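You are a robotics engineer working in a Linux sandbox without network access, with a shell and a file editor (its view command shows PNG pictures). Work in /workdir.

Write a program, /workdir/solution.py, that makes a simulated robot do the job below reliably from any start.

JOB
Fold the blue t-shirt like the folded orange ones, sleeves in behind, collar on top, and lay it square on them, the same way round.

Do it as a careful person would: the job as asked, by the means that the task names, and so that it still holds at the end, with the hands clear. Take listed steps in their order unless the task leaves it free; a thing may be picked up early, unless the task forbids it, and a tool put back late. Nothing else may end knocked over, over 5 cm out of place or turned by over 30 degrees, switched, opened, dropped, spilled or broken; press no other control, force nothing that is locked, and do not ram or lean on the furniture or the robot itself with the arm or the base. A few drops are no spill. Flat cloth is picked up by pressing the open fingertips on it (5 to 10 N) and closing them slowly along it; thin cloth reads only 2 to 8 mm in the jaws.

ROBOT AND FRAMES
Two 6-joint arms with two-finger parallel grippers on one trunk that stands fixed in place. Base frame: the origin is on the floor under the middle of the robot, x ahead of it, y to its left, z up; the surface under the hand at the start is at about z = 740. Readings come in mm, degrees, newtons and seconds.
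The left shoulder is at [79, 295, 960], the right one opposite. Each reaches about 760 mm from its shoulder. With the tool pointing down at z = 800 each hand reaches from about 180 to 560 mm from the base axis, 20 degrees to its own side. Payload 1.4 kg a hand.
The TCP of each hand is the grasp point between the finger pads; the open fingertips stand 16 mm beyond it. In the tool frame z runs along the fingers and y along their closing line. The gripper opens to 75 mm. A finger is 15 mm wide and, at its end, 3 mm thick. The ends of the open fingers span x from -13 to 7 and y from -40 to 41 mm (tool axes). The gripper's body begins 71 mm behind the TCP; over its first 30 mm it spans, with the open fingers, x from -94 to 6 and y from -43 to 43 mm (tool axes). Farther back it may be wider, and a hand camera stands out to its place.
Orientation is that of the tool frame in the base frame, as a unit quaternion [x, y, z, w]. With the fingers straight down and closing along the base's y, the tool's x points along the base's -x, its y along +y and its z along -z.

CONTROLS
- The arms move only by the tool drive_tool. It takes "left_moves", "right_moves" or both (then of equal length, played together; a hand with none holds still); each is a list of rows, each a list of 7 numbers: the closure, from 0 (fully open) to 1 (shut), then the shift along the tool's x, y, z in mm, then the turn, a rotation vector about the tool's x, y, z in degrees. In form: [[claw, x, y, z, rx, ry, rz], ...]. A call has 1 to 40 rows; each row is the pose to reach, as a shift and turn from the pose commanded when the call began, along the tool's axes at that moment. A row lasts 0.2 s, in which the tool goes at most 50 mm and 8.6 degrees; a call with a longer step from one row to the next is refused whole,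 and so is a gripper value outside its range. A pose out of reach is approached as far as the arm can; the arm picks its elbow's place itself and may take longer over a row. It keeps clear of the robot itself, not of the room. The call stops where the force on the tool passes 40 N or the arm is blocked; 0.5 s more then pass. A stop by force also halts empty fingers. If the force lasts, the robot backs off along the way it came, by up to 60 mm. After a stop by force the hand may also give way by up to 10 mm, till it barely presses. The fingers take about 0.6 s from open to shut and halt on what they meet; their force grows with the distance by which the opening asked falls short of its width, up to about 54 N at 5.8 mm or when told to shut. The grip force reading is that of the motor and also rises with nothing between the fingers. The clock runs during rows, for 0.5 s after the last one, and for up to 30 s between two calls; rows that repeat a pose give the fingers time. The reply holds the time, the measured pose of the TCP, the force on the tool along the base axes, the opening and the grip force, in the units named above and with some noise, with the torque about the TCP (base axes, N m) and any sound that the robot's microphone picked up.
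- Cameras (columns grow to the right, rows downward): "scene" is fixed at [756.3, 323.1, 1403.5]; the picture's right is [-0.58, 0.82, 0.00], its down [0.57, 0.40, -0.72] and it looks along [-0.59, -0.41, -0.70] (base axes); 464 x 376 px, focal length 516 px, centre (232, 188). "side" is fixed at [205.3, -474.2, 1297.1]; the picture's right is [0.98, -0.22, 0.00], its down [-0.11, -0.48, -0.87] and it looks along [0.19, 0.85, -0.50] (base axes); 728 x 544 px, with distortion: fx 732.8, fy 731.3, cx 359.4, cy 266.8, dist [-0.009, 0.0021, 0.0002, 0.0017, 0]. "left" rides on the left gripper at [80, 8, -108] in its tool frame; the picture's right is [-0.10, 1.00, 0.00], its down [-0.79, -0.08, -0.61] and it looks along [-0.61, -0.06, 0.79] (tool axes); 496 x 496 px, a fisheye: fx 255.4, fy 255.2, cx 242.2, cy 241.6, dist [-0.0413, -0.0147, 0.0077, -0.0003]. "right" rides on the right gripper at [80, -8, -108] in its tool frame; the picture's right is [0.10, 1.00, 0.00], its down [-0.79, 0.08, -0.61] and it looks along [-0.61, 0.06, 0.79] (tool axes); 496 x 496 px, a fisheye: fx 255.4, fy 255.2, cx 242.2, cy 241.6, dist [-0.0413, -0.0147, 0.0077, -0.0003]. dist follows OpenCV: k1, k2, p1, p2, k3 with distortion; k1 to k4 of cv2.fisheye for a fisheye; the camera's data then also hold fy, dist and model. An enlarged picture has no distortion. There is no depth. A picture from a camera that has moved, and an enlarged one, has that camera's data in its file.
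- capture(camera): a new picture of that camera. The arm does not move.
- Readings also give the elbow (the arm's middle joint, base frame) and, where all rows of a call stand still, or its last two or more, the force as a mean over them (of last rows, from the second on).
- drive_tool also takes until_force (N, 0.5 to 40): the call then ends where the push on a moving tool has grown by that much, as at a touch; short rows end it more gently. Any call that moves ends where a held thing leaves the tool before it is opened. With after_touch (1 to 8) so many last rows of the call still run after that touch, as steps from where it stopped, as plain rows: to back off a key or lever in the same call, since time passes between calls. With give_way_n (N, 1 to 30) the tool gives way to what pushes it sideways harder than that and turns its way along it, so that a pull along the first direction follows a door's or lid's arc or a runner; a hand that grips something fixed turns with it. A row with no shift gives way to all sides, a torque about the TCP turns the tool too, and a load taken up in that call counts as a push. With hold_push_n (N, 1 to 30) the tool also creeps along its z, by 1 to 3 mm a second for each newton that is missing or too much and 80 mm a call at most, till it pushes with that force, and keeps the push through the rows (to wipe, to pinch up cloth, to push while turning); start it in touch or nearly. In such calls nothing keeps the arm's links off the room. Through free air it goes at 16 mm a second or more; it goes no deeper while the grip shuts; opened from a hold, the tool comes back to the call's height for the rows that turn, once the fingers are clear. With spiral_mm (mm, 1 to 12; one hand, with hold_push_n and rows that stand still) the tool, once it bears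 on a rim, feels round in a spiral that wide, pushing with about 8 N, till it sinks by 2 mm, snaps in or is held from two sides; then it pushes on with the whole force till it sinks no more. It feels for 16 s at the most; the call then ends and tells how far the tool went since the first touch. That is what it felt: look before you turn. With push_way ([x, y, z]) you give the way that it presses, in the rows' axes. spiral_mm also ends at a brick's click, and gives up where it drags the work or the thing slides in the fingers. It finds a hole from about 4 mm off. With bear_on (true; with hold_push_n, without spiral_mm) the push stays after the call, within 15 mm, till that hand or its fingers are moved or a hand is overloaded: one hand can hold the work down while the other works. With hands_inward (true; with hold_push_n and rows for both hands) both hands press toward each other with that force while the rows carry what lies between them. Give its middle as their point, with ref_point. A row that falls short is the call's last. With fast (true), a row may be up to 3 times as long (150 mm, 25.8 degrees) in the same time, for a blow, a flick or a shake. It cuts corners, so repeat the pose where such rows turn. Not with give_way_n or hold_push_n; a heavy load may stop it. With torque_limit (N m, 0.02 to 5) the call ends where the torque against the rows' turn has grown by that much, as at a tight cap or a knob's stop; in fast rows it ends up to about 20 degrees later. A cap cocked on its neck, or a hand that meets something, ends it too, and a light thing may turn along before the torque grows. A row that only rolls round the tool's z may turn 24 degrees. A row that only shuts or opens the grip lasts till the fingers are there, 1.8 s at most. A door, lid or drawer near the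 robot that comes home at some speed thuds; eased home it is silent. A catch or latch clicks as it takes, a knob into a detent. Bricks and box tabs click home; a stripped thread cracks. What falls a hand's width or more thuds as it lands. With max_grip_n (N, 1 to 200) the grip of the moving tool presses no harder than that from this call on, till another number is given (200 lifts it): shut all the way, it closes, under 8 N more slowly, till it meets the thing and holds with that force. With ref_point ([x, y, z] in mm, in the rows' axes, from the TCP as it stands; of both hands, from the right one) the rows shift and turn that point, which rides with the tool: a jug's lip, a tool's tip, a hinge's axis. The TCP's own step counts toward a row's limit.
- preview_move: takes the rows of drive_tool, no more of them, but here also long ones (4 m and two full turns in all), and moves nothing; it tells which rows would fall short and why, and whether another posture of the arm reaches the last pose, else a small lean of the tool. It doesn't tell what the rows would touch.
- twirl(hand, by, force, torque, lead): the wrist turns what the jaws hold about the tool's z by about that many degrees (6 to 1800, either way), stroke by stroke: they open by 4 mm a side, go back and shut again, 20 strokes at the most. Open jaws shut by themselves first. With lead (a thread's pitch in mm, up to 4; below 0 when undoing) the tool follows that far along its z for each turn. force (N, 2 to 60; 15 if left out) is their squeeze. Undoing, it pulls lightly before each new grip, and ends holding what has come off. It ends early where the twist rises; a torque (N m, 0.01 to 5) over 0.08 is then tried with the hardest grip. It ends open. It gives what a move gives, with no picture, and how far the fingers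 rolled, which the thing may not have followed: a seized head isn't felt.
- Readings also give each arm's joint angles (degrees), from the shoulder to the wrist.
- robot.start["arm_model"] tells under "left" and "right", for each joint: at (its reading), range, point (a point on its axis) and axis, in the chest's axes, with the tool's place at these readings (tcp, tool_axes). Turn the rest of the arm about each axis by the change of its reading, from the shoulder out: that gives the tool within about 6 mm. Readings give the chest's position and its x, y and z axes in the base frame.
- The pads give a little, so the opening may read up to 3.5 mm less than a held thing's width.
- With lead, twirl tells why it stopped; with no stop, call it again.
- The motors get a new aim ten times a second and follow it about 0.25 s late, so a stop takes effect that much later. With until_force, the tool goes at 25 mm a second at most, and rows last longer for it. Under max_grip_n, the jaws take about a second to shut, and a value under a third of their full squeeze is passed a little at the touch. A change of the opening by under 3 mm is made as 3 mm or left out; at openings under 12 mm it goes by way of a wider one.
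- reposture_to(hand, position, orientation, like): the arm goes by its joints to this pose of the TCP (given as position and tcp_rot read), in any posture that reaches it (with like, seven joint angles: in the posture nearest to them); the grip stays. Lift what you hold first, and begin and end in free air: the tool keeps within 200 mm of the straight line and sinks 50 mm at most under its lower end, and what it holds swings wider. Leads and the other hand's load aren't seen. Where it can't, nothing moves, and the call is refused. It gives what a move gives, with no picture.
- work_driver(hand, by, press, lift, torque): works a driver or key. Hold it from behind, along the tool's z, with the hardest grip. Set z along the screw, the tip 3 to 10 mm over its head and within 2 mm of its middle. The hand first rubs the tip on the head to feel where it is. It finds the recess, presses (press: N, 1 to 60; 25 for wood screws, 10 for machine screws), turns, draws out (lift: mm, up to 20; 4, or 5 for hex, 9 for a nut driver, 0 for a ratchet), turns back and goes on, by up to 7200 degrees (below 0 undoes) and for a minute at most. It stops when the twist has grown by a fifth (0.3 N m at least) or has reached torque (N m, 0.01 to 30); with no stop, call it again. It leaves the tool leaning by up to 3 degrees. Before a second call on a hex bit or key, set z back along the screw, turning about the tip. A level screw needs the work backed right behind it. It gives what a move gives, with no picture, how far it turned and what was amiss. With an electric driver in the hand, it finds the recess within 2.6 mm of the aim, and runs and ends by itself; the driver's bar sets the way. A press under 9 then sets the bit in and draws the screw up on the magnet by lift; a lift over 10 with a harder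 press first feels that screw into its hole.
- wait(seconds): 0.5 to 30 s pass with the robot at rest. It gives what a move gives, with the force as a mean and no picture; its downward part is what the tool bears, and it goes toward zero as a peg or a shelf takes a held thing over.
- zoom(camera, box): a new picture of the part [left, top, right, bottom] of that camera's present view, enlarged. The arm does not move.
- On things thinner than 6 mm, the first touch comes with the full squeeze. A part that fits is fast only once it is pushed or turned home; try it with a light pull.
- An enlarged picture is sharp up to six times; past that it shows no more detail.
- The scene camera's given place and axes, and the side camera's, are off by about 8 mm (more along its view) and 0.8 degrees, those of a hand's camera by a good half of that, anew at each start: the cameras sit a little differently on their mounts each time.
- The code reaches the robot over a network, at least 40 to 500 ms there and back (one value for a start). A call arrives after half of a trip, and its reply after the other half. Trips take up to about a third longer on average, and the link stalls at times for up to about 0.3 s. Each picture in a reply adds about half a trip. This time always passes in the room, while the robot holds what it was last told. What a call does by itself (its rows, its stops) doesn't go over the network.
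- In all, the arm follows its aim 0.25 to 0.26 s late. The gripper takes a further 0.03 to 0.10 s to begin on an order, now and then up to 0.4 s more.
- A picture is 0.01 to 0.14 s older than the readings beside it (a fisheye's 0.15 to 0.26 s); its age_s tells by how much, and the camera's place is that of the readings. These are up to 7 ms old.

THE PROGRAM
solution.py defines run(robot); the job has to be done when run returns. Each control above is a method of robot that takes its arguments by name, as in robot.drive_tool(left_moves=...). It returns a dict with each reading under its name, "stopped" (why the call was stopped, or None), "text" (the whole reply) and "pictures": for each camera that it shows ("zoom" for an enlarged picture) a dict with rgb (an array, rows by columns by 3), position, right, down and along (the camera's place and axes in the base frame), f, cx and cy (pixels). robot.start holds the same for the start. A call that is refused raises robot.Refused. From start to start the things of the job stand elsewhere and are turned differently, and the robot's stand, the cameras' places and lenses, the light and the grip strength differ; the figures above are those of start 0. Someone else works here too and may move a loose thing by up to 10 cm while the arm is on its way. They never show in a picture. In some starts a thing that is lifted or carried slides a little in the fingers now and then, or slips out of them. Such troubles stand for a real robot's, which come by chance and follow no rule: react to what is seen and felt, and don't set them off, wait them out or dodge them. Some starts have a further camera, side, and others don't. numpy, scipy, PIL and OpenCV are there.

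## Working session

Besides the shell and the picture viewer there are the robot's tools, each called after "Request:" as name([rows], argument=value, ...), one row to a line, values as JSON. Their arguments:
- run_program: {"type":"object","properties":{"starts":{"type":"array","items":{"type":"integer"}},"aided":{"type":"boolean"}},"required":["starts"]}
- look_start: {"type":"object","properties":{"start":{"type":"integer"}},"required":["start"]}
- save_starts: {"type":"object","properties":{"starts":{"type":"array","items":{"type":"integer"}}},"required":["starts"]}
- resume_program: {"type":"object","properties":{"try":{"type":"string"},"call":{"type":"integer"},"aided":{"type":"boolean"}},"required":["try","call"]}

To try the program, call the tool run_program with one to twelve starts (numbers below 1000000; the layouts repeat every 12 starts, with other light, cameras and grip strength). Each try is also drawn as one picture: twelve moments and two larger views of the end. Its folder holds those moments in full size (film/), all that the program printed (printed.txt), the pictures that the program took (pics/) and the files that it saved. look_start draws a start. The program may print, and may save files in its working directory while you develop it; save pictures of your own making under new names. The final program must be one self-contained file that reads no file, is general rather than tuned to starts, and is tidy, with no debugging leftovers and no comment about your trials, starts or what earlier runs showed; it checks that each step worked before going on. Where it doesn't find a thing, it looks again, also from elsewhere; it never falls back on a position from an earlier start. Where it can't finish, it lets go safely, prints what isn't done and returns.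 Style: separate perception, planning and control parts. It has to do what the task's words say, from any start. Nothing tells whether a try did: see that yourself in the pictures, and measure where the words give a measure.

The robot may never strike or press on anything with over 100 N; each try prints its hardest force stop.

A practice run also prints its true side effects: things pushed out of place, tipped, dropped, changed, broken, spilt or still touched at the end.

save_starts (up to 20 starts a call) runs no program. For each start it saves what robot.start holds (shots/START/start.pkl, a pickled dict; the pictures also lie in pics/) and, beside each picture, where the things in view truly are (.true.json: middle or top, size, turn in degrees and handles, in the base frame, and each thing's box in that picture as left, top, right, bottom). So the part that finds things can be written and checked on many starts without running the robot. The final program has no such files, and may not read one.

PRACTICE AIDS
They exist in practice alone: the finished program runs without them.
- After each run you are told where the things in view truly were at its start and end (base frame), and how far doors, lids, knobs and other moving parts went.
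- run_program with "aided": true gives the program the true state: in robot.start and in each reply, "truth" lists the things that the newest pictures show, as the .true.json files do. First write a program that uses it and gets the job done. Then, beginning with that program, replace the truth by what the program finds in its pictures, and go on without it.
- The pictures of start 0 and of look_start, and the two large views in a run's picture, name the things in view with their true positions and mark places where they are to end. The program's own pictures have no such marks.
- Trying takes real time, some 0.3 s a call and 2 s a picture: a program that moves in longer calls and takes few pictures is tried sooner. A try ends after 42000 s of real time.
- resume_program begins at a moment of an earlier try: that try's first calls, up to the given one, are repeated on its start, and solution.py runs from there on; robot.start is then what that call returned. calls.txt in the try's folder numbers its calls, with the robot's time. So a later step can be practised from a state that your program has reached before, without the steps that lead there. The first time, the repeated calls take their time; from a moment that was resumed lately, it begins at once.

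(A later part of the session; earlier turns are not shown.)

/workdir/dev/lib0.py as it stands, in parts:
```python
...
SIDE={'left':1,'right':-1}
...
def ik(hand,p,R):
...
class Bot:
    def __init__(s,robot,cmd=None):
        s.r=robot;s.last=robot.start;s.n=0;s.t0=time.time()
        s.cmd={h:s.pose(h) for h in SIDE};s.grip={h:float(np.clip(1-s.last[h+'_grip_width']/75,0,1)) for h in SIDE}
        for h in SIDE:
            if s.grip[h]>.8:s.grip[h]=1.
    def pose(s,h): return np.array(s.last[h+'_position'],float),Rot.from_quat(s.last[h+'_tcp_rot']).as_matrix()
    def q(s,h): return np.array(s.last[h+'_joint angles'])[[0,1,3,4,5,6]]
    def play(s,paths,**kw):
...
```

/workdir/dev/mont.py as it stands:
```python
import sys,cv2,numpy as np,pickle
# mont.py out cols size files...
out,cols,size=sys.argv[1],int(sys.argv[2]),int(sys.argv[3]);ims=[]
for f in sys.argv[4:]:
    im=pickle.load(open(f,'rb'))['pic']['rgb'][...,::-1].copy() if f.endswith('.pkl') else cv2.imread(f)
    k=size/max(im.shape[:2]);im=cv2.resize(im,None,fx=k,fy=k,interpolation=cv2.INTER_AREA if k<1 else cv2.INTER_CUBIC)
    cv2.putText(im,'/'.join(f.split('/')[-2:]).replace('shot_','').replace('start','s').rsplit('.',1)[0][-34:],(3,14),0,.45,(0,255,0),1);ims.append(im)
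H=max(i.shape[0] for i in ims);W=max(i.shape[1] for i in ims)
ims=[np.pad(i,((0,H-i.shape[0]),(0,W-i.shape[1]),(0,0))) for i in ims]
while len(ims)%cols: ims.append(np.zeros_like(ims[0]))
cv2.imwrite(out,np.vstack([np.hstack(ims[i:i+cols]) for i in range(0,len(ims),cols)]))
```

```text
  snap 27 left  (496, 496, 3) real=0.9
  snap 28 right  (496, 496, 3) real=0.9
  snap 29 left z (496, 496, 3) real=0.8
  snap 30 right z (496, 496, 3) real=0.8
wall 1798907248.4211302

start 7: the program ran to its end; ended at 61 s after 58 calls; force stops 0; side effects: none; picture: runs/004_start7/film.png
truly, at the start (base frame, mm): blue t-shirt middle [427.0, 49.0, 766.0], its own corners (two of the hem, then the upper outer ends) [[373.0, 24.0, 746.0], [397.0, 72.0, 742.0], [438.0, 16.0, 741.0], [419.0, 195.0, 747.0]], the middle of its top edge [465.0, 89.0, 742.0], 20% lying open; folded orange t-shirt middle [416.0, -426.0, 771.0], turned -103.0 degrees; folded orange t-shirt middle [415.0, -426.0, 750.0], turned -106.0 degrees
truly, at the end (base frame, mm): blue t-shirt middle [427.0, 49.0, 766.0], its own corners (two of the hem, then the upper outer ends) [[373.0, 24.0, 746.0], [397.0, 72.0, 742.0], [438.0, 16.0, 741.0], [419.0, 195.0, 747.0]], the middle of its top edge [465.0, 89.0, 742.0], 20% lying open
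 [7.2, -3.3, 3.3] w 75.0 None
  t=27.8 real=2.9 r cmd [ 391.5 -182.6 1019. ] err [-0.3 -0.9 -0.5] [ 0.1  0.3 -0.5] F [-8.3, -2.8, -5.1] w 75.0 None
  snap 13 left  (496, 496, 3) real=1.6
  snap 14 right  (496, 496, 3) real=1.5
  t=32.8 real=3.1 l cmd [ 377.3  186.3 1024.6] err [-0.3  0.3 -1.8] [ 0.3  0.  -0.4] F [0.8, 0.1, -0.6] w 75.0 None
  t=32.8 real=3.1 r cmd [ 377.3 -186.3 1024.6] err [-0.2  0.8 -0.9] [-0.4  0.4  0.2] F [-5.3, -0.8, -4.0] w 75.0 None
  snap 15 left  (496, 496, 3) real=1.2
  snap 16 right  (496, 496, 3) real=1.6
  t=37.2 real=1.8 l cmd [ 398.   311.8 1030. ] err [ 0.  -0.6 -0.6] [-0.1 -0.1 -0.2] F [7.7, -2.2, 3.7] w 75.0 None
  t=37.2 real=1.8 r cmd [ 398.  -311.8 1030. ] err [-0.6  1.  -1.6] [0.4 0.4 0.2] F [-8.5, -0.8, -5.3] w 75.0 None
  snap 17 left  (496, 496, 3) real=1.2
  snap 18 right  (496, 496, 3) real=1.1
  t=41.0 real=1.4 l cmd [494.5 262.  992.8] err [-0.9  1.8 -0.4] [ 0.1 -0.1  0. ] F [-10.9, -0.6, -4.4] w 75.0 None
  t=41.0 real=1.4 r cmd [ 494.5 -262.   992.8] err [-1.9  0.2  1.7] [-0.1  0.   0.1] F [-7.0, -0.5, -3.7] w 75.0 None
  snap 19 left  (496, 496, 3) real=1.1
  snap 20 right  (496, 496, 3) real=3.6
  t=44.9 real=1.3 l cmd [542.  257.8 912.5] err [ 0.3  1.  -1.1] [-0.1 -0.2  0.2] F [0.7, 0.3, 0.8] w 75.0 None
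  t=44.9 real=1.3 r cmd [ 542.  -257.8  912.5] err [-1.2 -0.6  3.2] [-0.  -0.3  0. ] F [6.6, 1.2, 2.9] w 75.0 None
  snap 21 left  (496, 496, 3) real=1.2
  snap 22 right  (496, 496, 3) real=1.0
  t=48.6 real=1.3 l cmd [453.3 300.  896.7] err [ 1.1 -2.  -2.3] [ 0.2  0.4 -0.2] F [5.9, 0.2, 1.5] w 75.0 None
  t=48.6 real=1.3 r cmd [ 453.3 -300.   896.7] err [-1.   2.4 -2.4] [0.1 0.5 0.2] F [8.1, 1.7, -0.7] w 75.0 None
  snap 23 left  (496, 496, 3) real=1.0
  snap 24 right  (496, 496, 3) real=1.1
  t=52.9 real=1.8 l cmd [ 308.2  366.5 1105. ] err [ 1.8  0.4 -0.6] [-0.   0.2 -0. ] F [-2.3, -1.8, -3.7] w 75.0 None
  t=52.9 real=1.8 r cmd [ 308.2 -366.5 1105. ] err [ 2.1  1.6 -1.2] [-0.2  0.1  0.1] F [-2.2, -0.1, -6.3] w 75.0 None
  snap 25 left  (496, 496, 3) real=1.0
  snap 26 right  (496, 496, 3) real=1.1
  t=57.1 real=1.7 l cmd [ 268.8  202.6 1142.8] err [ 2.8 -0.  -0.8] [-0.3  0.3 -0.1] F [5.0, 0.6, 4.3] w 75.0 None
  t=57.1 real=1.7 r cmd [ 268.8 -202.6 1142.8] err [2.3 1.5 0.6] [-0.   0.2  0.5] F [2.8, -1.0, 3.3] w 75.0 None
  snap 27 left  (496, 496, 3) real=1.2
  snap 28 right  (496, 496, 3) real=1.3
  snap 29 left z (496, 496, 3) real=1.2
  snap 30 right z (496, 496, 3) real=1.1
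wall 1798907258.7122738

start 8: the program ran to its end; ended at 45 s after 58 calls; force stops 0; side effects: none; picture: runs/004_start8/film.png
truly, at the start (base frame, mm): blue t-shirt middle [281.0, -335.0, 766.0], its own corners (two of the hem, then the upper outer ends) [[235.0, -296.0, 746.0], [289.0, -298.0, 742.0], [256.0, -359.0, 741.0], [410.0, -266.0, 747.0]], the middle of its top edge [333.0, -352.0, 742.0], 20% lying open; folded orange t-shirt middle [109.0, -698.0, 771.0], turned -122.0 degrees
truly, at the end (base frame, mm): blue t-shirt middle [281.0, -335.0, 766.0], its own corners (two of the hem, then the upper outer ends) [[235.0, -296.0, 746.0], [289.0, -298.0, 742.0], [256.0, -359.0, 741.0], [410.0, -266.0, 747.0]], the middle of its top edge [333.0, -352.0, 742.0], 20% lying open
, -1.2, 1.3] w 75.1 None
  t=21.7 real=3.2 r cmd [ 391.5 -182.6 1019. ] err [-0.4 -0.7 -0.8] [-0.   0.3 -0.1] F [-6.8, -2.3, -4.8] w 75.1 None
  snap 13 left  (496, 496, 3) real=1.8
  snap 14 right  (496, 496, 3) real=1.2
  t=25.6 real=2.6 l cmd [ 377.3  186.3 1024.6] err [ 0.3  0.2 -1.3] [ 0.3  0.1 -0.1] F [4.3, -1.3, 3.0] w 75.1 None
  t=25.6 real=2.6 r cmd [ 377.3 -186.3 1024.6] err [-0.5 -0.7  0.1] [-0.1 -0.1  0.1] F [-0.1, 0.7, -0.7] w 75.1 None
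  snap 15 left  (496, 496, 3) real=1.0
  snap 16 right  (496, 496, 3) real=1.1
  t=28.8 real=1.5 l cmd [ 398.   311.8 1030. ] err [-0.1 -0.9  0.5] [ 0.1  0.1 -0.2] F [2.2, -0.1, 1.3] w 75.1 None
  t=28.8 real=1.5 r cmd [ 398.  -311.8 1030. ] err [-0.7  1.2 -0.5] [0.2 0.2 0.2] F [-5.5, -1.3, -3.4] w 75.1 None
  snap 17 left  (496, 496, 3) real=1.0
  snap 18 right  (496, 496, 3) real=1.0
  t=31.5 real=1.2 l cmd [494.5 262.  992.8] err [-1.8 -0.3  1.1] [ 0.3 -0.4  0.1] F [-15.4, 0.5, -7.9] w 75.1 None
  t=31.5 real=1.2 r cmd [ 494.5 -262.   992.8] err [-1.9  1.7  0.4] [-0.3 -0.3  0. ] F [-12.8, -0.6, -6.5] w 75.1 None
  snap 19 left  (496, 496, 3) real=0.9
  snap 20 right  (496, 496, 3) real=1.0
  t=34.2 real=3.2 l cmd [542.  257.8 912.5] err [-0.4 -0.7  2.4] [ 0.  -0.2  0.1] F [-8.8, 0.2, -1.5] w 75.1 None
  t=34.2 real=3.2 r cmd [ 542.  -257.8  912.5] err [0.3 1.4 0.9] [ 0.2 -0.1  0.1] F [12.8, 2.4, 0.6] w 75.1 None
  snap 21 left  (496, 496, 3) real=0.9
  snap 22 right  (496, 496, 3) real=0.8
  t=37.0 real=1.1 l cmd [453.3 300.  896.7] err [-0.3 -0.3 -1.9] [ 0.1  0.3 -0.1] F [-5.8, -1.2, -2.5] w 75.1 None
  t=37.0 real=1.1 r cmd [ 453.3 -300.   896.7] err [ 0.9  1.1 -1.2] [-0.   0.4  0.1] F [8.9, -0.1, 1.4] w 75.1 None
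  snap 23 left  (496, 496, 3) real=1.0
  snap 24 right  (496, 496, 3) real=0.9
  t=40.2 real=1.5 l cmd [ 308.2  366.5 1105. ] err [-0.2 -0.3 -1.1] [ 0.1  0.1 -0. ] F [-0.5, -1.3, -2.4] w 75.1 None
  t=40.2 real=1.5 r cmd [ 308.2 -366.5 1105. ] err [ 0.5  0.2 -1.8] [ 0.1 -0.1 -0.3] F [-0.8, 1.7, -4.7] w 75.1 None
  snap 25 left  (496, 496, 3) real=0.9
  snap 26 right  (496, 496, 3) real=1.0
  t=43.3 real=1.3 l cmd [ 268.8  202.6 1142.8] err [ 0.6 -0.8 -0.5] [-0.   0.  -0.4] F [4.1, 2.0, 3.4] w 75.1 None
  t=43.3 real=1.3 r cmd [ 268.8 -202.6 1142.8] err [-0.3  0.6 -2.1] [0.  0.3 0.1] F [3.4, -1.9, -0.6] w 75.1 None
  snap 27 left  (496, 496, 3) real=0.9
  snap 28 right  (496, 496, 3) real=0.8
  snap 29 left z (496, 496, 3) real=0.8
  snap 30 right z (496, 496, 3) real=0.8
wall 1798907253.3711896

start 9: the program ran to its end; ended at 46 s after 58 calls; force stops 0; side effects: none; picture: runs/004_start9/film.png
truly, at the start (base frame, mm): blue t-shirt middle [520.0, 70.0, 766.0], its own corners (two of the hem, then the upper outer ends) [[461.0, 64.0, 746.0], [500.0, 101.0, 742.0], [520.0, 35.0, 741.0], [562.0, 210.0, 747.0]], the middle of its top edge [570.0, 95.0, 742.0], 20% lying open; folded orange t-shirt middle [512.0, -353.0, 771.0], turned -114.0 degrees; folded orange t-shirt middle [511.0, -345.0, 750.0], turned -116.0 degrees
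truly, at the end (base frame, mm): blue t-shirt middle [520.0, 70.0, 766.0], its own corners (two of the hem, then the upper outer ends) [[461.0, 64.0, 746.0], [500.0, 101.0, 742.0], [520.0, 35.0, 741.0], [562.0, 210.0, 747.0]], the middle of its top edge [570.0, 95.0, 742.0], 20% lying open
5] F [-5.8, 2.1, -4.8] w 75.1 None
  t=21.7 real=4.3 r cmd [ 391.5 -182.6 1019. ] err [-0.4 -0.3 -0.5] [ 0.1  0.2 -0.4] F [-6.4, -2.8, -6.1] w 75.1 None
  snap 13 left  (496, 496, 3) real=1.7
  snap 14 right  (496, 496, 3) real=1.4
  t=26.0 real=2.4 l cmd [ 377.3  186.3 1024.6] err [-0.  -0.3 -0.9] [ 0.4 -0.1 -0.1] F [0.4, -0.8, -1.4] w 75.1 None
  t=26.0 real=2.4 r cmd [ 377.3 -186.3 1024.6] err [-0.  -0.   0.6] [-0.1 -0.1  0.1] F [7.5, 1.9, 3.9] w 75.1 None
  snap 15 left  (496, 496, 3) real=1.2
  snap 16 right  (496, 496, 3) real=1.2
  t=29.4 real=1.7 l cmd [ 398.   311.8 1030. ] err [ 0.6 -1.5 -0.8] [-0.1 -0.1 -0. ] F [0.0, 0.2, -0.1] w 75.1 None
  t=29.4 real=1.7 r cmd [ 398.  -311.8 1030. ] err [-0.1  1.4  0.2] [0.  0.3 0.1] F [4.9, 1.1, 2.9] w 75.1 None
  snap 17 left  (496, 496, 3) real=1.1
  snap 18 right  (496, 496, 3) real=1.1
  t=32.1 real=1.2 l cmd [494.5 262.  992.8] err [-1.4 -0.1  0.2] [ 0.1 -0.1  0. ] F [-12.4, -0.4, -5.7] w 75.1 None
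  t=32.1 real=1.2 r cmd [ 494.5 -262.   992.8] err [1.  0.6 0.2] [-0.2 -0.7  0.3] F [-13.1, -1.9, -5.6] w 75.1 None
  snap 19 left  (496, 496, 3) real=1.2
  snap 20 right  (496, 496, 3) real=1.1
  t=34.8 real=1.1 l cmd [542.  257.8 912.5] err [ 2.  -0.   6.4] [-0.1 -0.5  0. ] F [4.6, -1.0, 2.4] w 75.1 None
  t=34.8 real=1.1 r cmd [ 542.  -257.8  912.5] err [-0.1 -0.2  1.6] [-0.1  0.3  0. ] F [-1.4, 0.8, 1.2] w 75.1 None
  snap 21 left  (496, 496, 3) real=1.2
  snap 22 right  (496, 496, 3) real=0.9
  t=37.5 real=1.2 l cmd [453.3 300.  896.7] err [ 1.9 -0.5 -1. ] [ 0.2  0.2 -0.1] F [6.1, 0.2, 0.5] w 75.1 None
  t=37.5 real=1.2 r cmd [ 453.3 -300.   896.7] err [ 0.1 -1.1 -0.9] [-0.1  0.5 -0. ] F [8.4, 1.1, -0.1] w 75.1 None
  snap 23 left  (496, 496, 3) real=0.9
  snap 24 right  (496, 496, 3) real=1.2
  t=40.8 real=1.5 l cmd [ 308.2  366.5 1105. ] err [ 2.  -3.7 -0.2] [ 0.  -0.2 -0.1] F [0.9, -2.2, -3.2] w 75.1 None
  t=40.8 real=1.5 r cmd [ 308.2 -366.5 1105. ] err [-1.3 -1.4 -1.4] [-0.4  0.  -0.2] F [3.7, 1.3, 3.4] w 75.1 None
  snap 25 left  (496, 496, 3) real=1.7
  snap 26 right  (496, 496, 3) real=1.2
  t=44.0 real=1.5 l cmd [ 268.8  202.6 1142.8] err [1.5 0.9 0.5] [-0.1 -0.  -0.4] F [2.4, 0.8, 2.7] w 75.1 None
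  t=44.0 real=1.5 r cmd [ 268.8 -202.6 1142.8] err [ 2.4 -1.  -0.5] [ 0.3  0.  -0.3] F [-0.4, 0.3, -3.7] w 75.1 None
  snap 27 left  (496, 496, 3) real=1.0
  snap 28 right  (496, 496, 3) real=1.2
  snap 29 left z (496, 496, 3) real=1.2
  snap 30 right z (496, 496, 3) real=1.2
wall 1798907210.6062212

start 10: the program ran to its end; ended at 76 s after 58 calls; force stops 0; side effects: none; picture: runs/004_start10/film.png
truly, at the start (base frame, mm): blue t-shirt middle [499.0, 90.0, 766.0], its own corners (two of the hem, then the upper outer ends) [[454.0, 50.0, 746.0], [464.0, 103.0, 742.0], [519.0, 61.0, 741.0], [452.0, 228.0, 747.0]], the middle of its top edge [525.0, 139.0, 742.0], 20% lying open; folded orange t-shirt middle [469.0, -330.0, 771.0], turned -65.0 degrees; folded orange t-shirt middle [466.0, -327.0, 750.0], turned -68.0 degrees
truly, at the end (base frame, mm): blue t-shirt middle [499.0, 90.0, 766.0], its own corners (two of the hem, then the upper outer ends) [[454.0, 50.0, 746.0], [464.0, 103.0, 742.0], [519.0, 61.0, 741.0], [452.0, 228.0, 747.0]], the middle of its top edge [525.0, 139.0, 742.0], 20% lying open; folded orange t-shirt middle [469.0, -330.0, 771.0], turned -65.0 degrees; folded orange t-shirt middle [466.0, -327.0, 750.0], turned -68.0 degrees
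 [2.3, -1.4, 1.5] w 75.0 None
  t=33.8 real=3.3 r cmd [ 391.5 -182.6 1019. ] err [-0.5  1.4 -0.6] [-0.1 -0.   0.2] F [5.9, 3.1, 5.8] w 75.0 None
  snap 13 left  (496, 496, 3) real=1.6
  snap 14 right  (496, 496, 3) real=1.8
  t=40.1 real=2.6 l cmd [ 377.3  186.3 1024.6] err [ 0.2  0.1 -0.5] [ 0.3 -0.1 -0.1] F [3.6, -0.7, 2.9] w 75.0 None
  t=40.1 real=2.6 r cmd [ 377.3 -186.3 1024.6] err [-0.1  0.2 -0.8] [-0.3  0.1  0.1] F [-1.9, -0.3, -1.3] w 75.0 None
  snap 15 left  (496, 496, 3) real=1.3
  snap 16 right  (496, 496, 3) real=1.5
  t=45.5 real=2.1 l cmd [ 398.   311.8 1030. ] err [-0.2 -0.5 -1.1] [-0.3  0.2  0. ] F [-2.1, -0.4, -1.4] w 75.0 None
  t=45.5 real=2.1 r cmd [ 398.  -311.8 1030. ] err [0.6 1.2 0.9] [0.4 0.1 0.4] F [6.1, 1.7, 3.9] w 75.0 None
  snap 17 left  (496, 496, 3) real=3.6
  snap 18 right  (496, 496, 3) real=1.4
  t=50.4 real=1.5 l cmd [494.5 262.  992.8] err [-1.  -1.5  0.6] [-0.  -0.6 -0.2] F [-13.2, -0.3, -6.1] w 75.0 None
  t=50.4 real=1.5 r cmd [ 494.5 -262.   992.8] err [-0.8 -0.1  2.1] [-0.1 -0.4 -0. ] F [-12.8, -0.8, -7.0] w 75.0 None
  snap 19 left  (496, 496, 3) real=1.5
  snap 20 right  (496, 496, 3) real=1.2
  t=55.2 real=1.6 l cmd [542.  257.8 912.5] err [-2.4 -0.2  0.6] [ 0.1  0.4 -0. ] F [-6.7, -0.8, -0.7] w 75.0 None
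  t=55.2 real=1.6 r cmd [ 542.  -257.8  912.5] err [-1.5  0.7 -1.3] [-0.1  0.5  0. ] F [-3.5, -1.4, -0.3] w 75.0 None
  snap 21 left  (496, 496, 3) real=1.3
  snap 22 right  (496, 496, 3) real=1.5
  t=60.0 real=1.4 l cmd [453.3 300.  896.7] err [-0.8  0.  -1.8] [-0.1  0.4 -0. ] F [8.1, -0.9, 0.2] w 75.0 None
  t=60.0 real=1.4 r cmd [ 453.3 -300.   896.7] err [ 1.1 -0.2 -2.4] [0.1 0.5 0. ] F [8.9, 0.5, 1.7] w 75.0 None
  snap 23 left  (496, 496, 3) real=1.2
  snap 24 right  (496, 496, 3) real=1.3
  t=65.5 real=2.8 l cmd [ 308.2  366.5 1105. ] err [ 1.6 -0.5 -1.9] [ 0.1  0.2 -0.1] F [0.0, -1.4, -2.6] w 75.0 None
  t=65.5 real=2.8 r cmd [ 308.2 -366.5 1105. ] err [ 1.2  0.8 -1.6] [0.1 0.2 0.3] F [-4.1, 0.9, -8.1] w 75.0 None
  snap 25 left  (496, 496, 3) real=1.3
  snap 26 right  (496, 496, 3) real=1.3
  t=71.1 real=2.3 l cmd [ 268.8  202.6 1142.8] err [ 0.2  0.5 -0.2] [-0.   0.1  0.1] F [-2.0, 4.8, -9.4] w 75.0 None
  t=71.1 real=2.3 r cmd [ 268.8 -202.6 1142.8] err [ 0.1 -0.6 -0.8] [ 0.1  0.3 -0.3] F [3.5, -0.6, 5.2] w 75.0 None
  snap 27 left  (496, 496, 3) real=1.0
  snap 28 right  (496, 496, 3) real=1.3
  snap 29 left z (496, 496, 3) real=1.5
  snap 30 right z (496, 496, 3) real=1.1
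wall 1798907269.0785928

start 11: the program ran to its end; ended at 71 s after 58 calls; force stops 0; side effects: none; picture: runs/004_start11/film.png
truly, at the start (base frame, mm): blue t-shirt middle [500.0, 82.0, 766.0], its own corners (two of the hem, then the upper outer ends) [[446.0, 57.0, 746.0], [470.0, 105.0, 742.0], [511.0, 49.0, 741.0], [493.0, 228.0, 747.0]], the middle of its top edge [539.0, 122.0, 742.0], 20% lying open; folded orange t-shirt middle [569.0, -292.0, 771.0], turned -111.0 degrees; folded orange t-shirt middle [568.0, -286.0, 750.0], turned -114.0 degrees
truly, at the end (base frame, mm): blue t-shirt middle [500.0, 82.0, 766.0], its own corners (two of the hem, then the upper outer ends) [[446.0, 57.0, 746.0], [470.0, 105.0, 742.0], [511.0, 49.0, 741.0], [493.0, 228.0, 747.0]], the middle of its top edge [539.0, 122.0, 742.0], 20% lying open
F [-8.4, 4.5, -6.6] w 74.9 None
  t=32.4 real=4.1 r cmd [ 391.5 -182.6 1019. ] err [-0.6  0.1 -0.9] [-0.   0.2 -0.2] F [0.7, 0.3, -0.2] w 74.9 None
  snap 13 left  (496, 496, 3) real=1.3
  snap 14 right  (496, 496, 3) real=1.5
  t=38.1 real=2.3 l cmd [ 377.3  186.3 1024.6] err [-0.7 -0.5 -1.1] [ 0.2 -0.1 -0.2] F [-2.4, -1.0, -0.6] w 74.9 None
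  t=38.1 real=2.3 r cmd [ 377.3 -186.3 1024.6] err [-0.5 -0.6 -0.7] [-0.3  0.1  0.1] F [3.1, 0.2, 2.0] w 74.9 None
  snap 15 left  (496, 496, 3) real=1.0
  snap 16 right  (496, 496, 3) real=1.3
  t=43.1 real=2.1 l cmd [ 398.   311.8 1030. ] err [-0.7  0.  -1. ] [-0.1  0.2  0.1] F [-7.2, 1.3, -4.5] w 74.9 None
  t=43.1 real=2.1 r cmd [ 398.  -311.8 1030. ] err [-1.1  0.7 -0.3] [0.3 0.4 0.1] F [3.0, 2.5, -1.1] w 74.9 None
  snap 17 left  (496, 496, 3) real=1.5
  snap 18 right  (496, 496, 3) real=1.2
  t=47.6 real=1.4 l cmd [494.5 262.  992.8] err [-0.8  0.6  0.8] [ 0.1 -0.5 -0.2] F [-13.9, 0.7, -6.5] w 74.9 None
  t=47.6 real=1.4 r cmd [ 494.5 -262.   992.8] err [-1.4  2.   0.7] [-0.2 -0.1  0.3] F [-14.1, -1.8, -5.8] w 74.9 None
  snap 19 left  (496, 496, 3) real=1.3
  snap 20 right  (496, 496, 3) real=1.2
  t=52.0 real=1.4 l cmd [542.  257.8 912.5] err [-1.2  0.2  1.1] [ 0.1  0.2 -0. ] F [3.1, -1.0, 2.2] w 74.9 None
  t=52.0 real=1.4 r cmd [ 542.  -257.8  912.5] err [-1.   2.9  0.4] [-0.1  0.1  0.3] F [-4.6, 0.0, 1.0] w 74.9 None
  snap 21 left  (496, 496, 3) real=1.3
  snap 22 right  (496, 496, 3) real=1.1
  t=56.5 real=1.7 l cmd [453.3 300.  896.7] err [-1.1 -0.3 -1. ] [0.  0.3 0. ] F [6.9, -0.8, 0.4] w 74.9 None
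  t=56.5 real=1.7 r cmd [ 453.3 -300.   896.7] err [ 0.1  1.7 -2.2] [-0.   0.3  0.1] F [-6.7, 0.0, -2.0] w 74.9 None
  snap 23 left  (496, 496, 3) real=1.1
  snap 24 right  (496, 496, 3) real=1.2
  t=61.8 real=2.5 l cmd [ 308.2  366.5 1105. ] err [ 1.6 -0.1 -0.6] [ 0.1  0.1 -0.1] F [-0.6, -3.1, -4.1] w 74.9 None
  t=61.8 real=2.5 r cmd [ 308.2 -366.5 1105. ] err [ 1.4  1.3 -0.6] [-0.2 -0.1  0.3] F [-2.6, 1.1, -7.9] w 74.9 None
  snap 25 left  (496, 496, 3) real=1.0
  snap 26 right  (496, 496, 3) real=1.1
  t=66.6 real=1.9 l cmd [ 268.8  202.6 1142.8] err [-0.  -1.  -1.5] [0.1 0.1 0.2] F [3.7, -0.9, 5.2] w 74.9 None
  t=66.6 real=1.9 r cmd [ 268.8 -202.6 1142.8] err [ 1.2  0.6 -1.3] [0.3 0.4 0.1] F [0.4, -3.4, -3.9] w 74.9 None
  snap 27 left  (496, 496, 3) real=1.3
  snap 28 right  (496, 496, 3) real=1.2
  snap 29 left z (496, 496, 3) real=1.2
  snap 30 right z (496, 496, 3) real=1.1
wall 1798907267.8191888
```

```bash
cd /workdir; for i in $(seq 0 11); do echo $i $(grep '^wall' runs/004_start$i/printed.txt | cut -c11-17); done; cut -d' ' -f1 /tmp/load.txt | tr '\n' ' '; df -h /workdir | tail -1; du -sh runs
```

```text
0 07130.9 07209.6
1 07131.3 07226.3
2 07179.0 07248.7
3 07130.0 07217.8
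4 07130.9 07212.8
5 07130.4 07210.6
6 07179.8 07248.4
7 07172.4 07258.7
8 07181.6 07253.3
9 07131.8 07210.6
10 07174.8 07269.0
11 07180.2 07267.8
0.00 0.00 0.00 0.00 0.00 0.00 0.00 0.00 0.00 0.00 0.00 0.00 0.08 0.07 0.07 0.06 0.06 0.05 0.05 0.04 0.04 0.04 0.03 0.19 0.17 0.16 0.23 0.21 0.19 0.18 0.16 0.15 0.14 0.13 0.12 0.11 0.18 0.32 0.30 0.27 /dev/vda        252G  1.9G   80G   3% /
433M	runs
```

```bash
cd /workdir; python3 dev/mont.py /tmp/m.png 4 400 runs/004_start2/shot_0{01,02,05,08,11,13,15,19,23,25,29,30}*.pkl; cat runs/004_start2/pics/*zoom.json
```

```text
{"position": [161.4, 262.8, 1194.2], "right": [0.5026, 0.8631, 0.0472], "down": [0.307, -0.2293, 0.9237], "along": [0.8081, -0.4498, -0.3803], "f": 505.0, "cx": 222.8, "cy": 579.0, "age_s": 0.227}{"position": [161.9, -263.4, 1194.7], "right": [-0.4976, 0.8663, -0.0452], "down": [0.3105, 0.2265, 0.9232], "along": [0.81, 0.4453, -0.3817], "f": 357.7, "cx": 416.9, "cy": 584.2, "age_s": 0.205}
```

View /tmp/m.png

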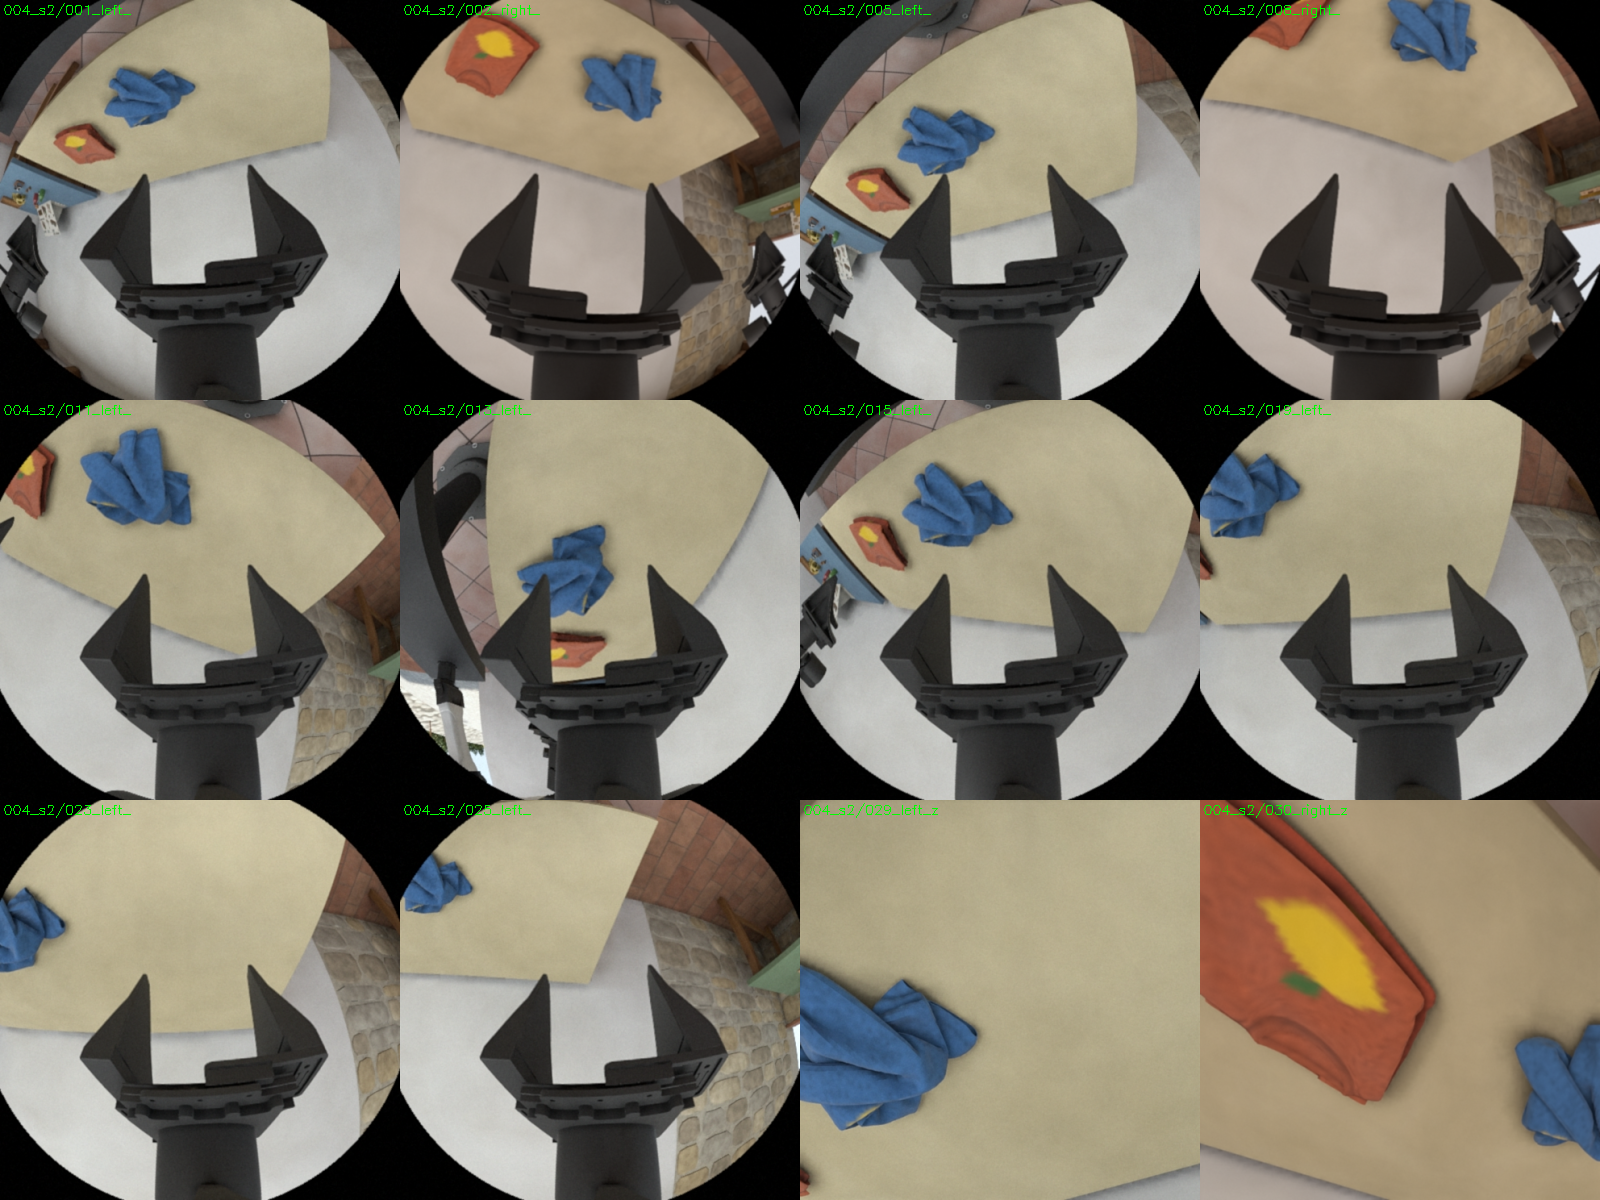

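```bash
cd /workdir; cat > dev/cal0.py <<'E'
import sys,glob;sys.path.insert(0,'/workdir/dev')
from lib0 import *
from scipy import ndimage as ndi
def rays_cam(c,uv):
    x=(uv[:,0]-c['cx'])/c['f'];y=(uv[:,1]-c['cy'])/c.get('fy',c['f'])
    if c.get('model')=='fisheye':
        td=np.hypot(x,y);th=td.copy();k=c['dist']
        for _ in range(8): th=td/(1+k[0]*th**2+k[1]*th**4+k[2]*th**6+k[3]*th**8)
        s=np.sin(th)/np.maximum(td,1e-9);return np.c_[x*s,y*s,np.cos(th)]
    d=np.c_[x,y,np.ones_like(x)];return d/np.linalg.norm(d,axis=1)[:,None]
def camR(c): 
    U,_,V=np.linalg.svd(np.c_[c['right'],c['down'],c['along']]);return U@V
def edges(c):
    im=cv2.GaussianBlur(c['rgb'].astype(np.float32),(0,0),1.0)+2
    l=np.log(im);u=l[...,0]-l[...,1];v=l[...,1]-l[...,2];L=im.mean(2)
    cand=(v>.13)&(v<.5)&(u>-.08)&(u<.22)&(L>85)
    n,lab,st,_=cv2.connectedComponentsWithStats(cv2.erode(cand.astype(np.uint8),np.ones((9,9))))
    core=lab==1+np.argmax(st[1:,4])
    u0,v0=np.median(u[core]),np.median(v[core])
    m=(abs(u-u0)<.07)&(abs(v-v0)<.11)&(L>.6*np.median(L[core]))
    g=np.sqrt(sum(cv2.Sobel(l[...,k],cv2.CV_32F,1,0)**2+cv2.Sobel(l[...,k],cv2.CV_32F,0,1)**2 for k in range(3)))/8
    m&=g<.03
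    m=cv2.morphologyEx(m.astype(np.uint8),cv2.MORPH_OPEN,np.ones((5,5)))
    n,lab,st,_=cv2.connectedComponentsWithStats(m,connectivity=4)
    m=(lab==np.argmax(np.bincount(lab[core&(lab>0)]))).astype(np.uint8)
    cs=max(cv2.findContours(m,cv2.RETR_EXTERNAL,cv2.CHAIN_APPROX_NONE)[0],key=len)[:,0].astype(float)
    cs=ndi.gaussian_filter1d(cs,3,axis=0,mode='wrap');t=np.roll(cs,-3,0)-np.roll(cs,3,0);t/=np.linalg.norm(t,axis=1)[:,None]+1e-9
    nr=np.c_[-t[:,1],t[:,0]]
    cs,nr=cs[::3],nr[::3]
    s=np.arange(-4,10.01,.25);P=cs[:,None]+nr[:,None]*s[None,:,None]
    prof=np.stack([ndi.map_coordinates(im[...,k],[P[...,1],P[...,0]],order=1,mode='nearest') for k in range(3)],-1)
    d=np.linalg.norm(prof[:,4:]-prof[:,:-4],axis=2);i=d[:,:40].argmax(1);pt=cs+nr*s[i+2][:,None]
    out=prof[np.arange(len(i)),np.minimum(i+16,len(s)-1)];lo=np.log(out)
    good=(d.max(1)>3)&(i>2)&(i<39)&(pt.min(1)>6)&(pt.max(1)<489)&(np.hypot(*(pt-[c['cx'],c['cy']]).T)<268)
    grey=(abs(lo[:,0]-lo[:,2])<.2)&(out.mean(1)<95)
    good&=~grey&(out.mean(1)>30)&~(lo[:,2]-lo[:,0]>.5)&~(lo[:,0]-lo[:,1]>.6)
    return pt[good],nr[good],m
if __name__=='__main__':
    D={};ims=[]
    for st in range(12):
        D[st]=[]
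        for f in sorted(glob.glob(f'runs/004_start{st}/shot*.pkl'))[:28]:
            s=pickle.load(open(f,'rb'));c=s['pic'];pt,nr,m=edges(c);h=s['cam']
            D[st].append(dict(h=h,q=np.array(s['read'][h+'_joint angles'])[[0,1,3,4,5,6]],pos=c['position'],R=camR(c),d=rays_cam(c,pt),
                 tp=np.array(s['read'][h+'_position']),tR=Rot.from_quat(s['read'][h+'_tcp_rot']).as_matrix(),truth=s['read']['truth'],f=f))
            if len(D[st])==(st*5)%28+1:
                im=c['rgb'][...,::-1].copy()
                for p in pt: cv2.circle(im,tuple(np.round(p).astype(int)),1,(0,0,255),-1)
                ims.append(cv2.resize(im,(400,400)))
    pickle.dump(D,open('dev/cal_edges.pkl','wb'))
    cv2.imwrite('/tmp/m.png',np.vstack([np.hstack(ims[i:i+4]) for i in (0,4,8)]))
E
python3 dev/cal0.py
```

```text
Traceback (most recent call last):
  File "/workdir/dev/cal0.py", line 44, in <module>
    D[st].append(dict(h=h,q=np.array(s['read'][h+'_joint angles'])[[0,1,3,4,5,6]],pos=c['position'],R=camR(c),d=rays_cam(c,pt),
                                     ~~~~~~~~~^^^^^^^^^^^^^^^^^^^
KeyError: 'left_joint angles'
```

View /tmp/m.png

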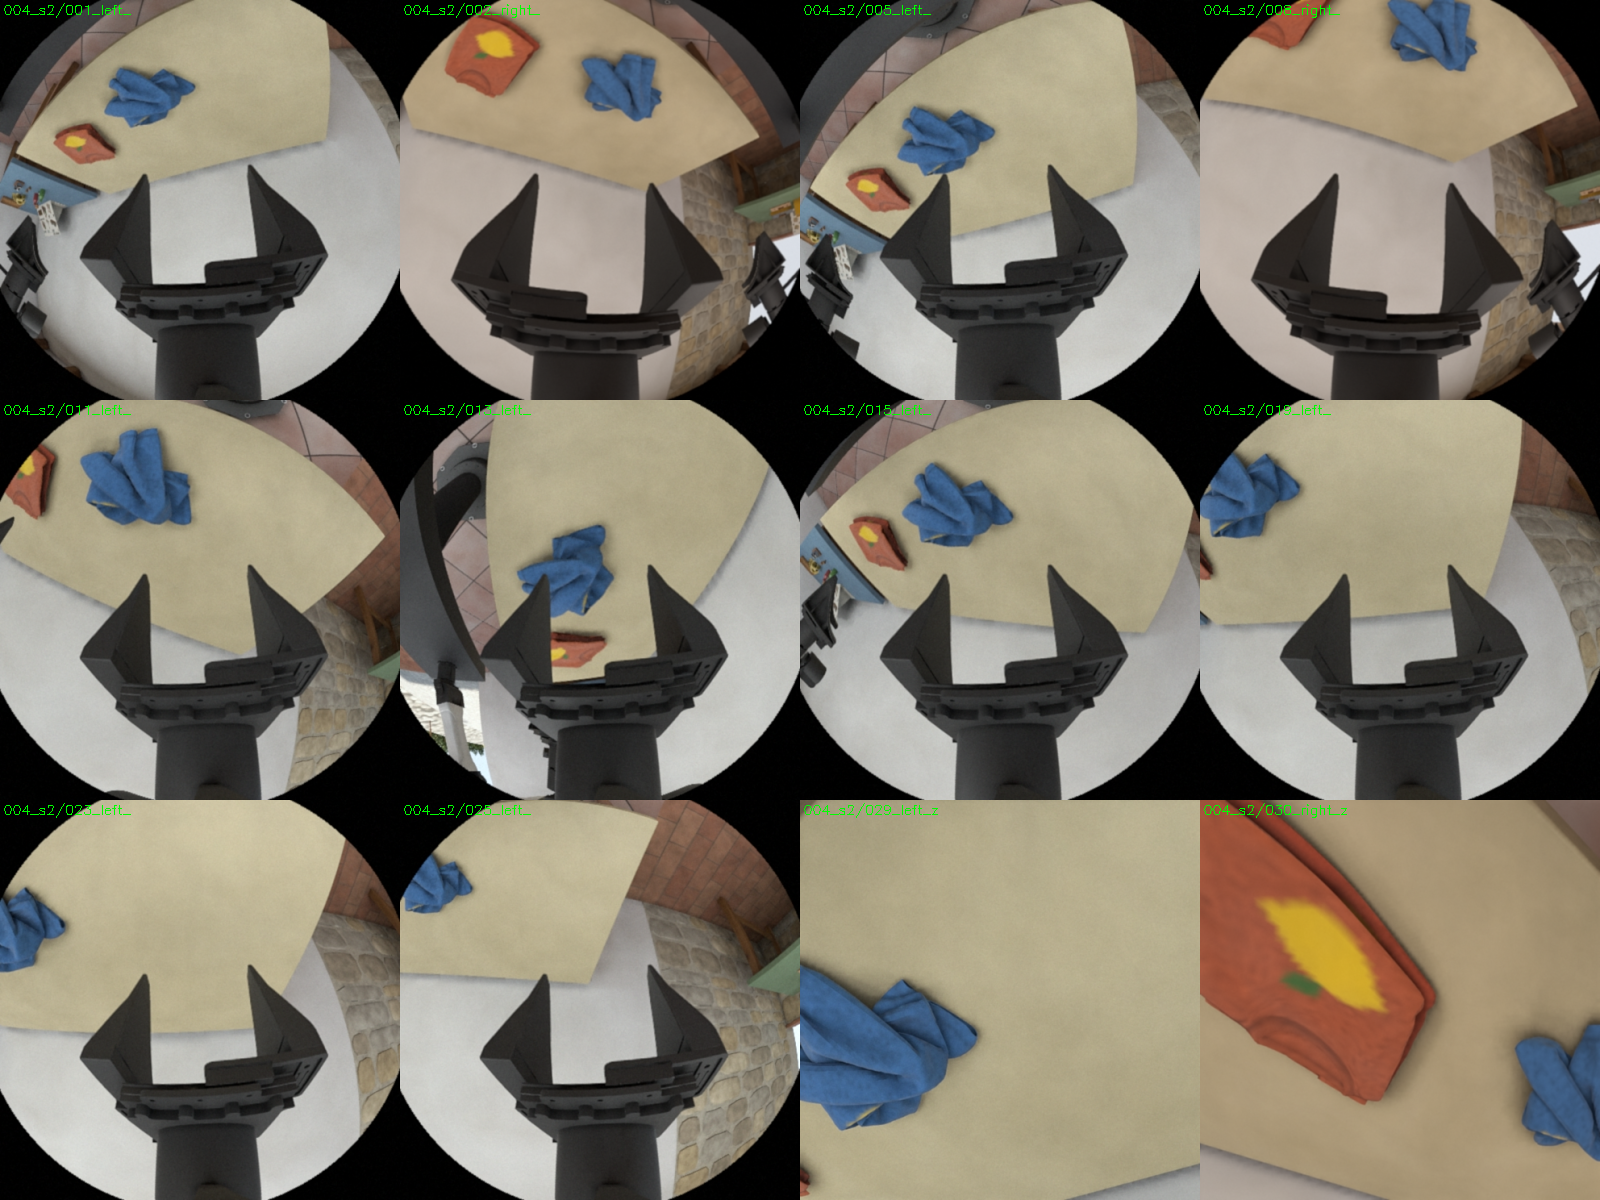

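```bash
cd /workdir; python3 - <<'E'
import re
s=open('dev/cal0.py').read()
s=s.replace("""            D[st].append(dict(h=h,q=np.array(s['read'][h+'_joint angles'])[[0,1,3,4,5,6]],pos=c['position'],R=camR(c),d=rays_cam(c,pt),
                 tp=np.array(s['read'][h+'_position']),tR=Rot.from_quat(s['read'][h+'_tcp_rot']).as_matrix(),truth=s['read']['truth'],f=f))""",
"""            mp,mR=MOUNT[h];tR=camR(c)@mR.T;tp=c['position']-tR@mp
            D[st].append(dict(h=h,q=ik(h,tp,tR),pos=c['position'],R=camR(c),d=rays_cam(c,pt),tp=tp,tR=tR,truth=s['read']['truth'],f=f))""")
s=s.replace("if __name__=='__main__':","""def mounts():
    M={}
    for h in SIDE:
        P=[];Rs=[]
        for i in range(20):
            s=pickle.load(open(f'/workdir/shots/{i}/start.pkl','rb'));c=s['pictures'][h]
            R=Rot.from_quat(s[h+'_tcp_rot']).as_matrix();P.append(R.T@(c['position']-s[h+'_position']));Rs.append(R.T@camR(c))
        M[h]=(np.mean(P,0),Rot.from_matrix(Rs).mean().as_matrix())
        if __name__=='__main__': print(h,M[h][0],np.std(P,0),M[h][1].round(4).tolist())
    return M
MOUNT=mounts()
if __name__=='__main__':""")
open('dev/cal0.py','w').write(s)
s=open('dev/lib0.py').read()
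s=s.replace("        s.last=r\n        return pic","        s.truth=r.get('truth')\n        return pic")
open('dev/lib0.py','w').write(s)
E
python3 dev/cal0.py; python3 -c "
import pickle;print(pickle.load(open('runs/004_start0/shot_001_left_.pkl','rb'))['read'].keys())"
```

```text
left [  80.2    7.3 -108.2] [0.2 0.1 0.2] [[-0.0972, -0.7869, -0.6094], [0.9953, -0.0767, -0.0597], [0.0003, -0.6123, 0.7906]]
right [  81.2   -8.7 -106.4] [0.1 0.1 0.2] [[0.0975, -0.7871, -0.6091], [0.9952, 0.0769, 0.0599], [-0.0003, -0.612, 0.7908]]
dict_keys(['stopped', 'text', 'taken', 'truth'])
```

```bash
cd /workdir; cat > dev/cal1.py <<'E'
import sys;sys.path.insert(0,'/workdir/dev')
from cal0 import *
from scipy.optimize import least_squares
D=pickle.load(open('dev/cal_edges.pkl','rb'))
def corners(T):
    x,y,a,L,W=T;u=np.array([np.cos(a),np.sin(a)]);v=np.array([-u[1],u[0]])
    return np.array([[*(np.array([x,y])+i*W/2*u+j*L/2*v),740] for i,j in((-1,-1),(-1,1),(1,1),(1,-1))])
def res(pos,R,d,T):
    C=corners(T)-pos;N=np.cross(C,np.roll(C,-1,0));N/=np.linalg.norm(N,axis=1)[:,None]
    e=(d@R.T)@N.T*255
    e*=np.sign(N@C.mean(0))
    return e.min(1)
def fit_rect(obs):
    P=[]
    for o in obs:
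        d=o['d']@o['R'].T;t=(740-o['pos'][2])/d[:,2];p=o['pos']+d*t[:,None];P.append(p[(t>0)&(t<1600)][:,:2])
    P=np.vstack(P);best=None
    for a in np.radians(np.arange(-90,90,3)):
        u=P@[np.cos(a),np.sin(a)];v=P@[-np.sin(a),np.cos(a)]
        lu,hu=np.percentile(u,[4,90]);lv,hv=np.percentile(v,[2,96])
        if hu-lu<hv-lv and(best is None or (hu-lu)*(hv-lv)<best[0]):
            c=(lu+hu)/2*np.array([np.cos(a),np.sin(a)])+(lv+hv)/2*np.array([-np.sin(a),np.cos(a)]);best=((hu-lu)*(hv-lv),[*c,a,hv-lv,hu-lu])
    return np.array(best[1])
def cam(o,x):
    dq=x[:6];p,R=fk(o['h'],o['q']+dq);mp,mR=MOUNT[o['h']]
    return p+R@(mp+x[6:9]),R@mR@Rot.from_rotvec(x[9:12],degrees=True).as_matrix()
if __name__=='__main__':
  OUT={}
  for st in map(int,sys.argv[1:]):
    obs=D[st];T=fit_rect(obs)
    sig=np.r_[[1,1,1,2,2,2],[3]*3,[.4]*3]
    def f(x,rob):
        r=np.concatenate([res(*cam(o,x[5:17] if o['h']=='left' else x[17:]),o['d'][::3],x[:5]) for o in obs])
        r=np.sign(r)*np.sqrt(np.log1p((r/rob)**2))
        return np.r_[r*.5,x[5:]/np.r_[sig,sig]]
    x=np.r_[T,np.zeros(24)]
    for rob in(20,6,2): x=least_squares(f,x,args=(rob,),x_scale=np.r_[10,10,.01,10,10,sig,sig],max_nfev=15).x
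    print(st,'T',x[:2],np.degrees(x[2]).round(1),x[3:5]);print(' L',x[5:17]);print(' R',x[17:])
    print('  med',np.array([np.median(abs(res(*cam(o,x[5:17] if o['h']=='left' else x[17:]),o['d'],x[:5]))) for o in obs]))
    pickle.dump(x,open(f'/tmp/cal_{st}.pkl','wb'))
E
(python3 dev/cal1.py 0 2 4 > /tmp/a.txt & python3 dev/cal1.py 1 3 5 >/tmp/b.txt; wait; cat /tmp/a.txt /tmp/b.txt)
```

```text
0 T [544.6 -57.5] -0.8 [1293.1  710.1]
 L [ 0.7  0.4 -0.3  1.  -0.3  2.3 -0.5 -0.7 -2.4 -0.5  0.1 -0. ]
 R [-1.3  0.6  0.3  2.2 -1.9  0.7 -2.3  1.5 -0.3 -0.2  0.  -0. ]
  med [ 0.6  0.5  0.5  0.5  0.4  0.8  0.5  0.5  0.6  1.2  0.5  0.8  2.1 59.7  0.6  0.6  0.5  2.3  0.5  0.9  0.5 49.1  0.4 87.7  0.5  0.6  0.5  0.4]
2 T [ 610.9 -156. ] -0.4 [1299.   711.5]
 L [ 0.6  0.2 -0.6 -1.2  0.4  2.9  1.5 -1.4 -5.6 -0.3  0.3  0.2]
 R [-0.1  0.5  0.4 -2.1  0.8  0.7 -0.3  2.3  0.9 -0.3  0.  -0.1]
  med [ 0.3  0.3  0.4  0.3  0.6  0.4  0.5  0.3  0.6  0.8  0.4  0.6  0.4 23.3  0.4  0.7  0.7  0.7  0.4 15.7  0.6  9.   0.4 50.4  0.7  0.7  0.3  0.3]
4 T [ 648.6 -278.2] -45.7 [738.1 720.4]
 L [ 1.2 -0.1  0.2  1.3  0.6  0.1  0.7 -0.2 -2.5 -0.4 -0.   0. ]
 R [ 0.1  0.3  0.1  4.4  2.7 -2.9  1.6  0.7 -1.6 -0.2  0.3  0. ]
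  med [0.5 0.4 0.5 1.  0.5 0.8 0.6 0.4 0.6 0.9 0.3 1.2 0.4 0.7 0.6 0.5 0.6 0.6 0.3 1.2 0.3 1.3 0.4 9.5 1.5 1.4 0.5 0.5]
1 T [549.6  -1.1] -0.2 [1292.5  708.3]
 L [ 0.7  0.3 -0.2  0.7  1.6  0.9  0.9 -0.8 -3.3 -0.7  0.2  0.1]
 R [-0.6  0.4 -0.3  2.4 -1.6  0.   2.6  0.2 -4.1 -0.2 -0.2 -0.2]
  med [ 0.4  0.5  0.5  0.5  0.5  0.8  0.4  0.7  0.8  0.7  0.8  0.8  0.9  1.6  0.8  0.7  0.3  0.9  0.4  0.7  0.6 58.   0.5 89.6  0.7  0.9  0.4  0.4]
3 T [601.3 -64.2] -1.2 [1298.2  713.3]
 L [ 1.8  0.4 -0.2 -0.9  0.9 -2.6  0.   4.  -1.3 -0.1 -0.  -0.1]
 R [-1.2  0.2 -0.2  3.3  0.5 -0.6 -0.6  3.3 -3.9 -0.3  0.5  0.2]
  med [ 0.4  0.5  0.4  0.5  0.4  0.7  0.3  0.7  0.4  0.6  0.4  0.6  2.8  0.8  0.7  0.5  0.6  1.3  0.5  1.1  0.7 55.8  0.8 87.9  0.3  1.   0.3  0.3]
5 T [529.9 334.1] 44.6 [1312.5  717.8]
 L [ 0.1  0.  -0.  -0.   0.2 -0.8  3.8  1.7 -3.2 -0.2 -0.1 -0.1]
 R [-0.5  0.4 -0.8  1.  -2.5 -1.7  2.   3.2 -5.4 -0.   0.3 -0. ]
  med [ 0.7  0.3  0.7  0.7  1.1  0.5  0.5  0.6  1.2  0.6  0.9  0.4 21.4  0.7  0.8  0.5  0.9  0.9  1.3  0.3 41.4  1.  39.   0.7  0.8  1.5  0.6  0.3]
```

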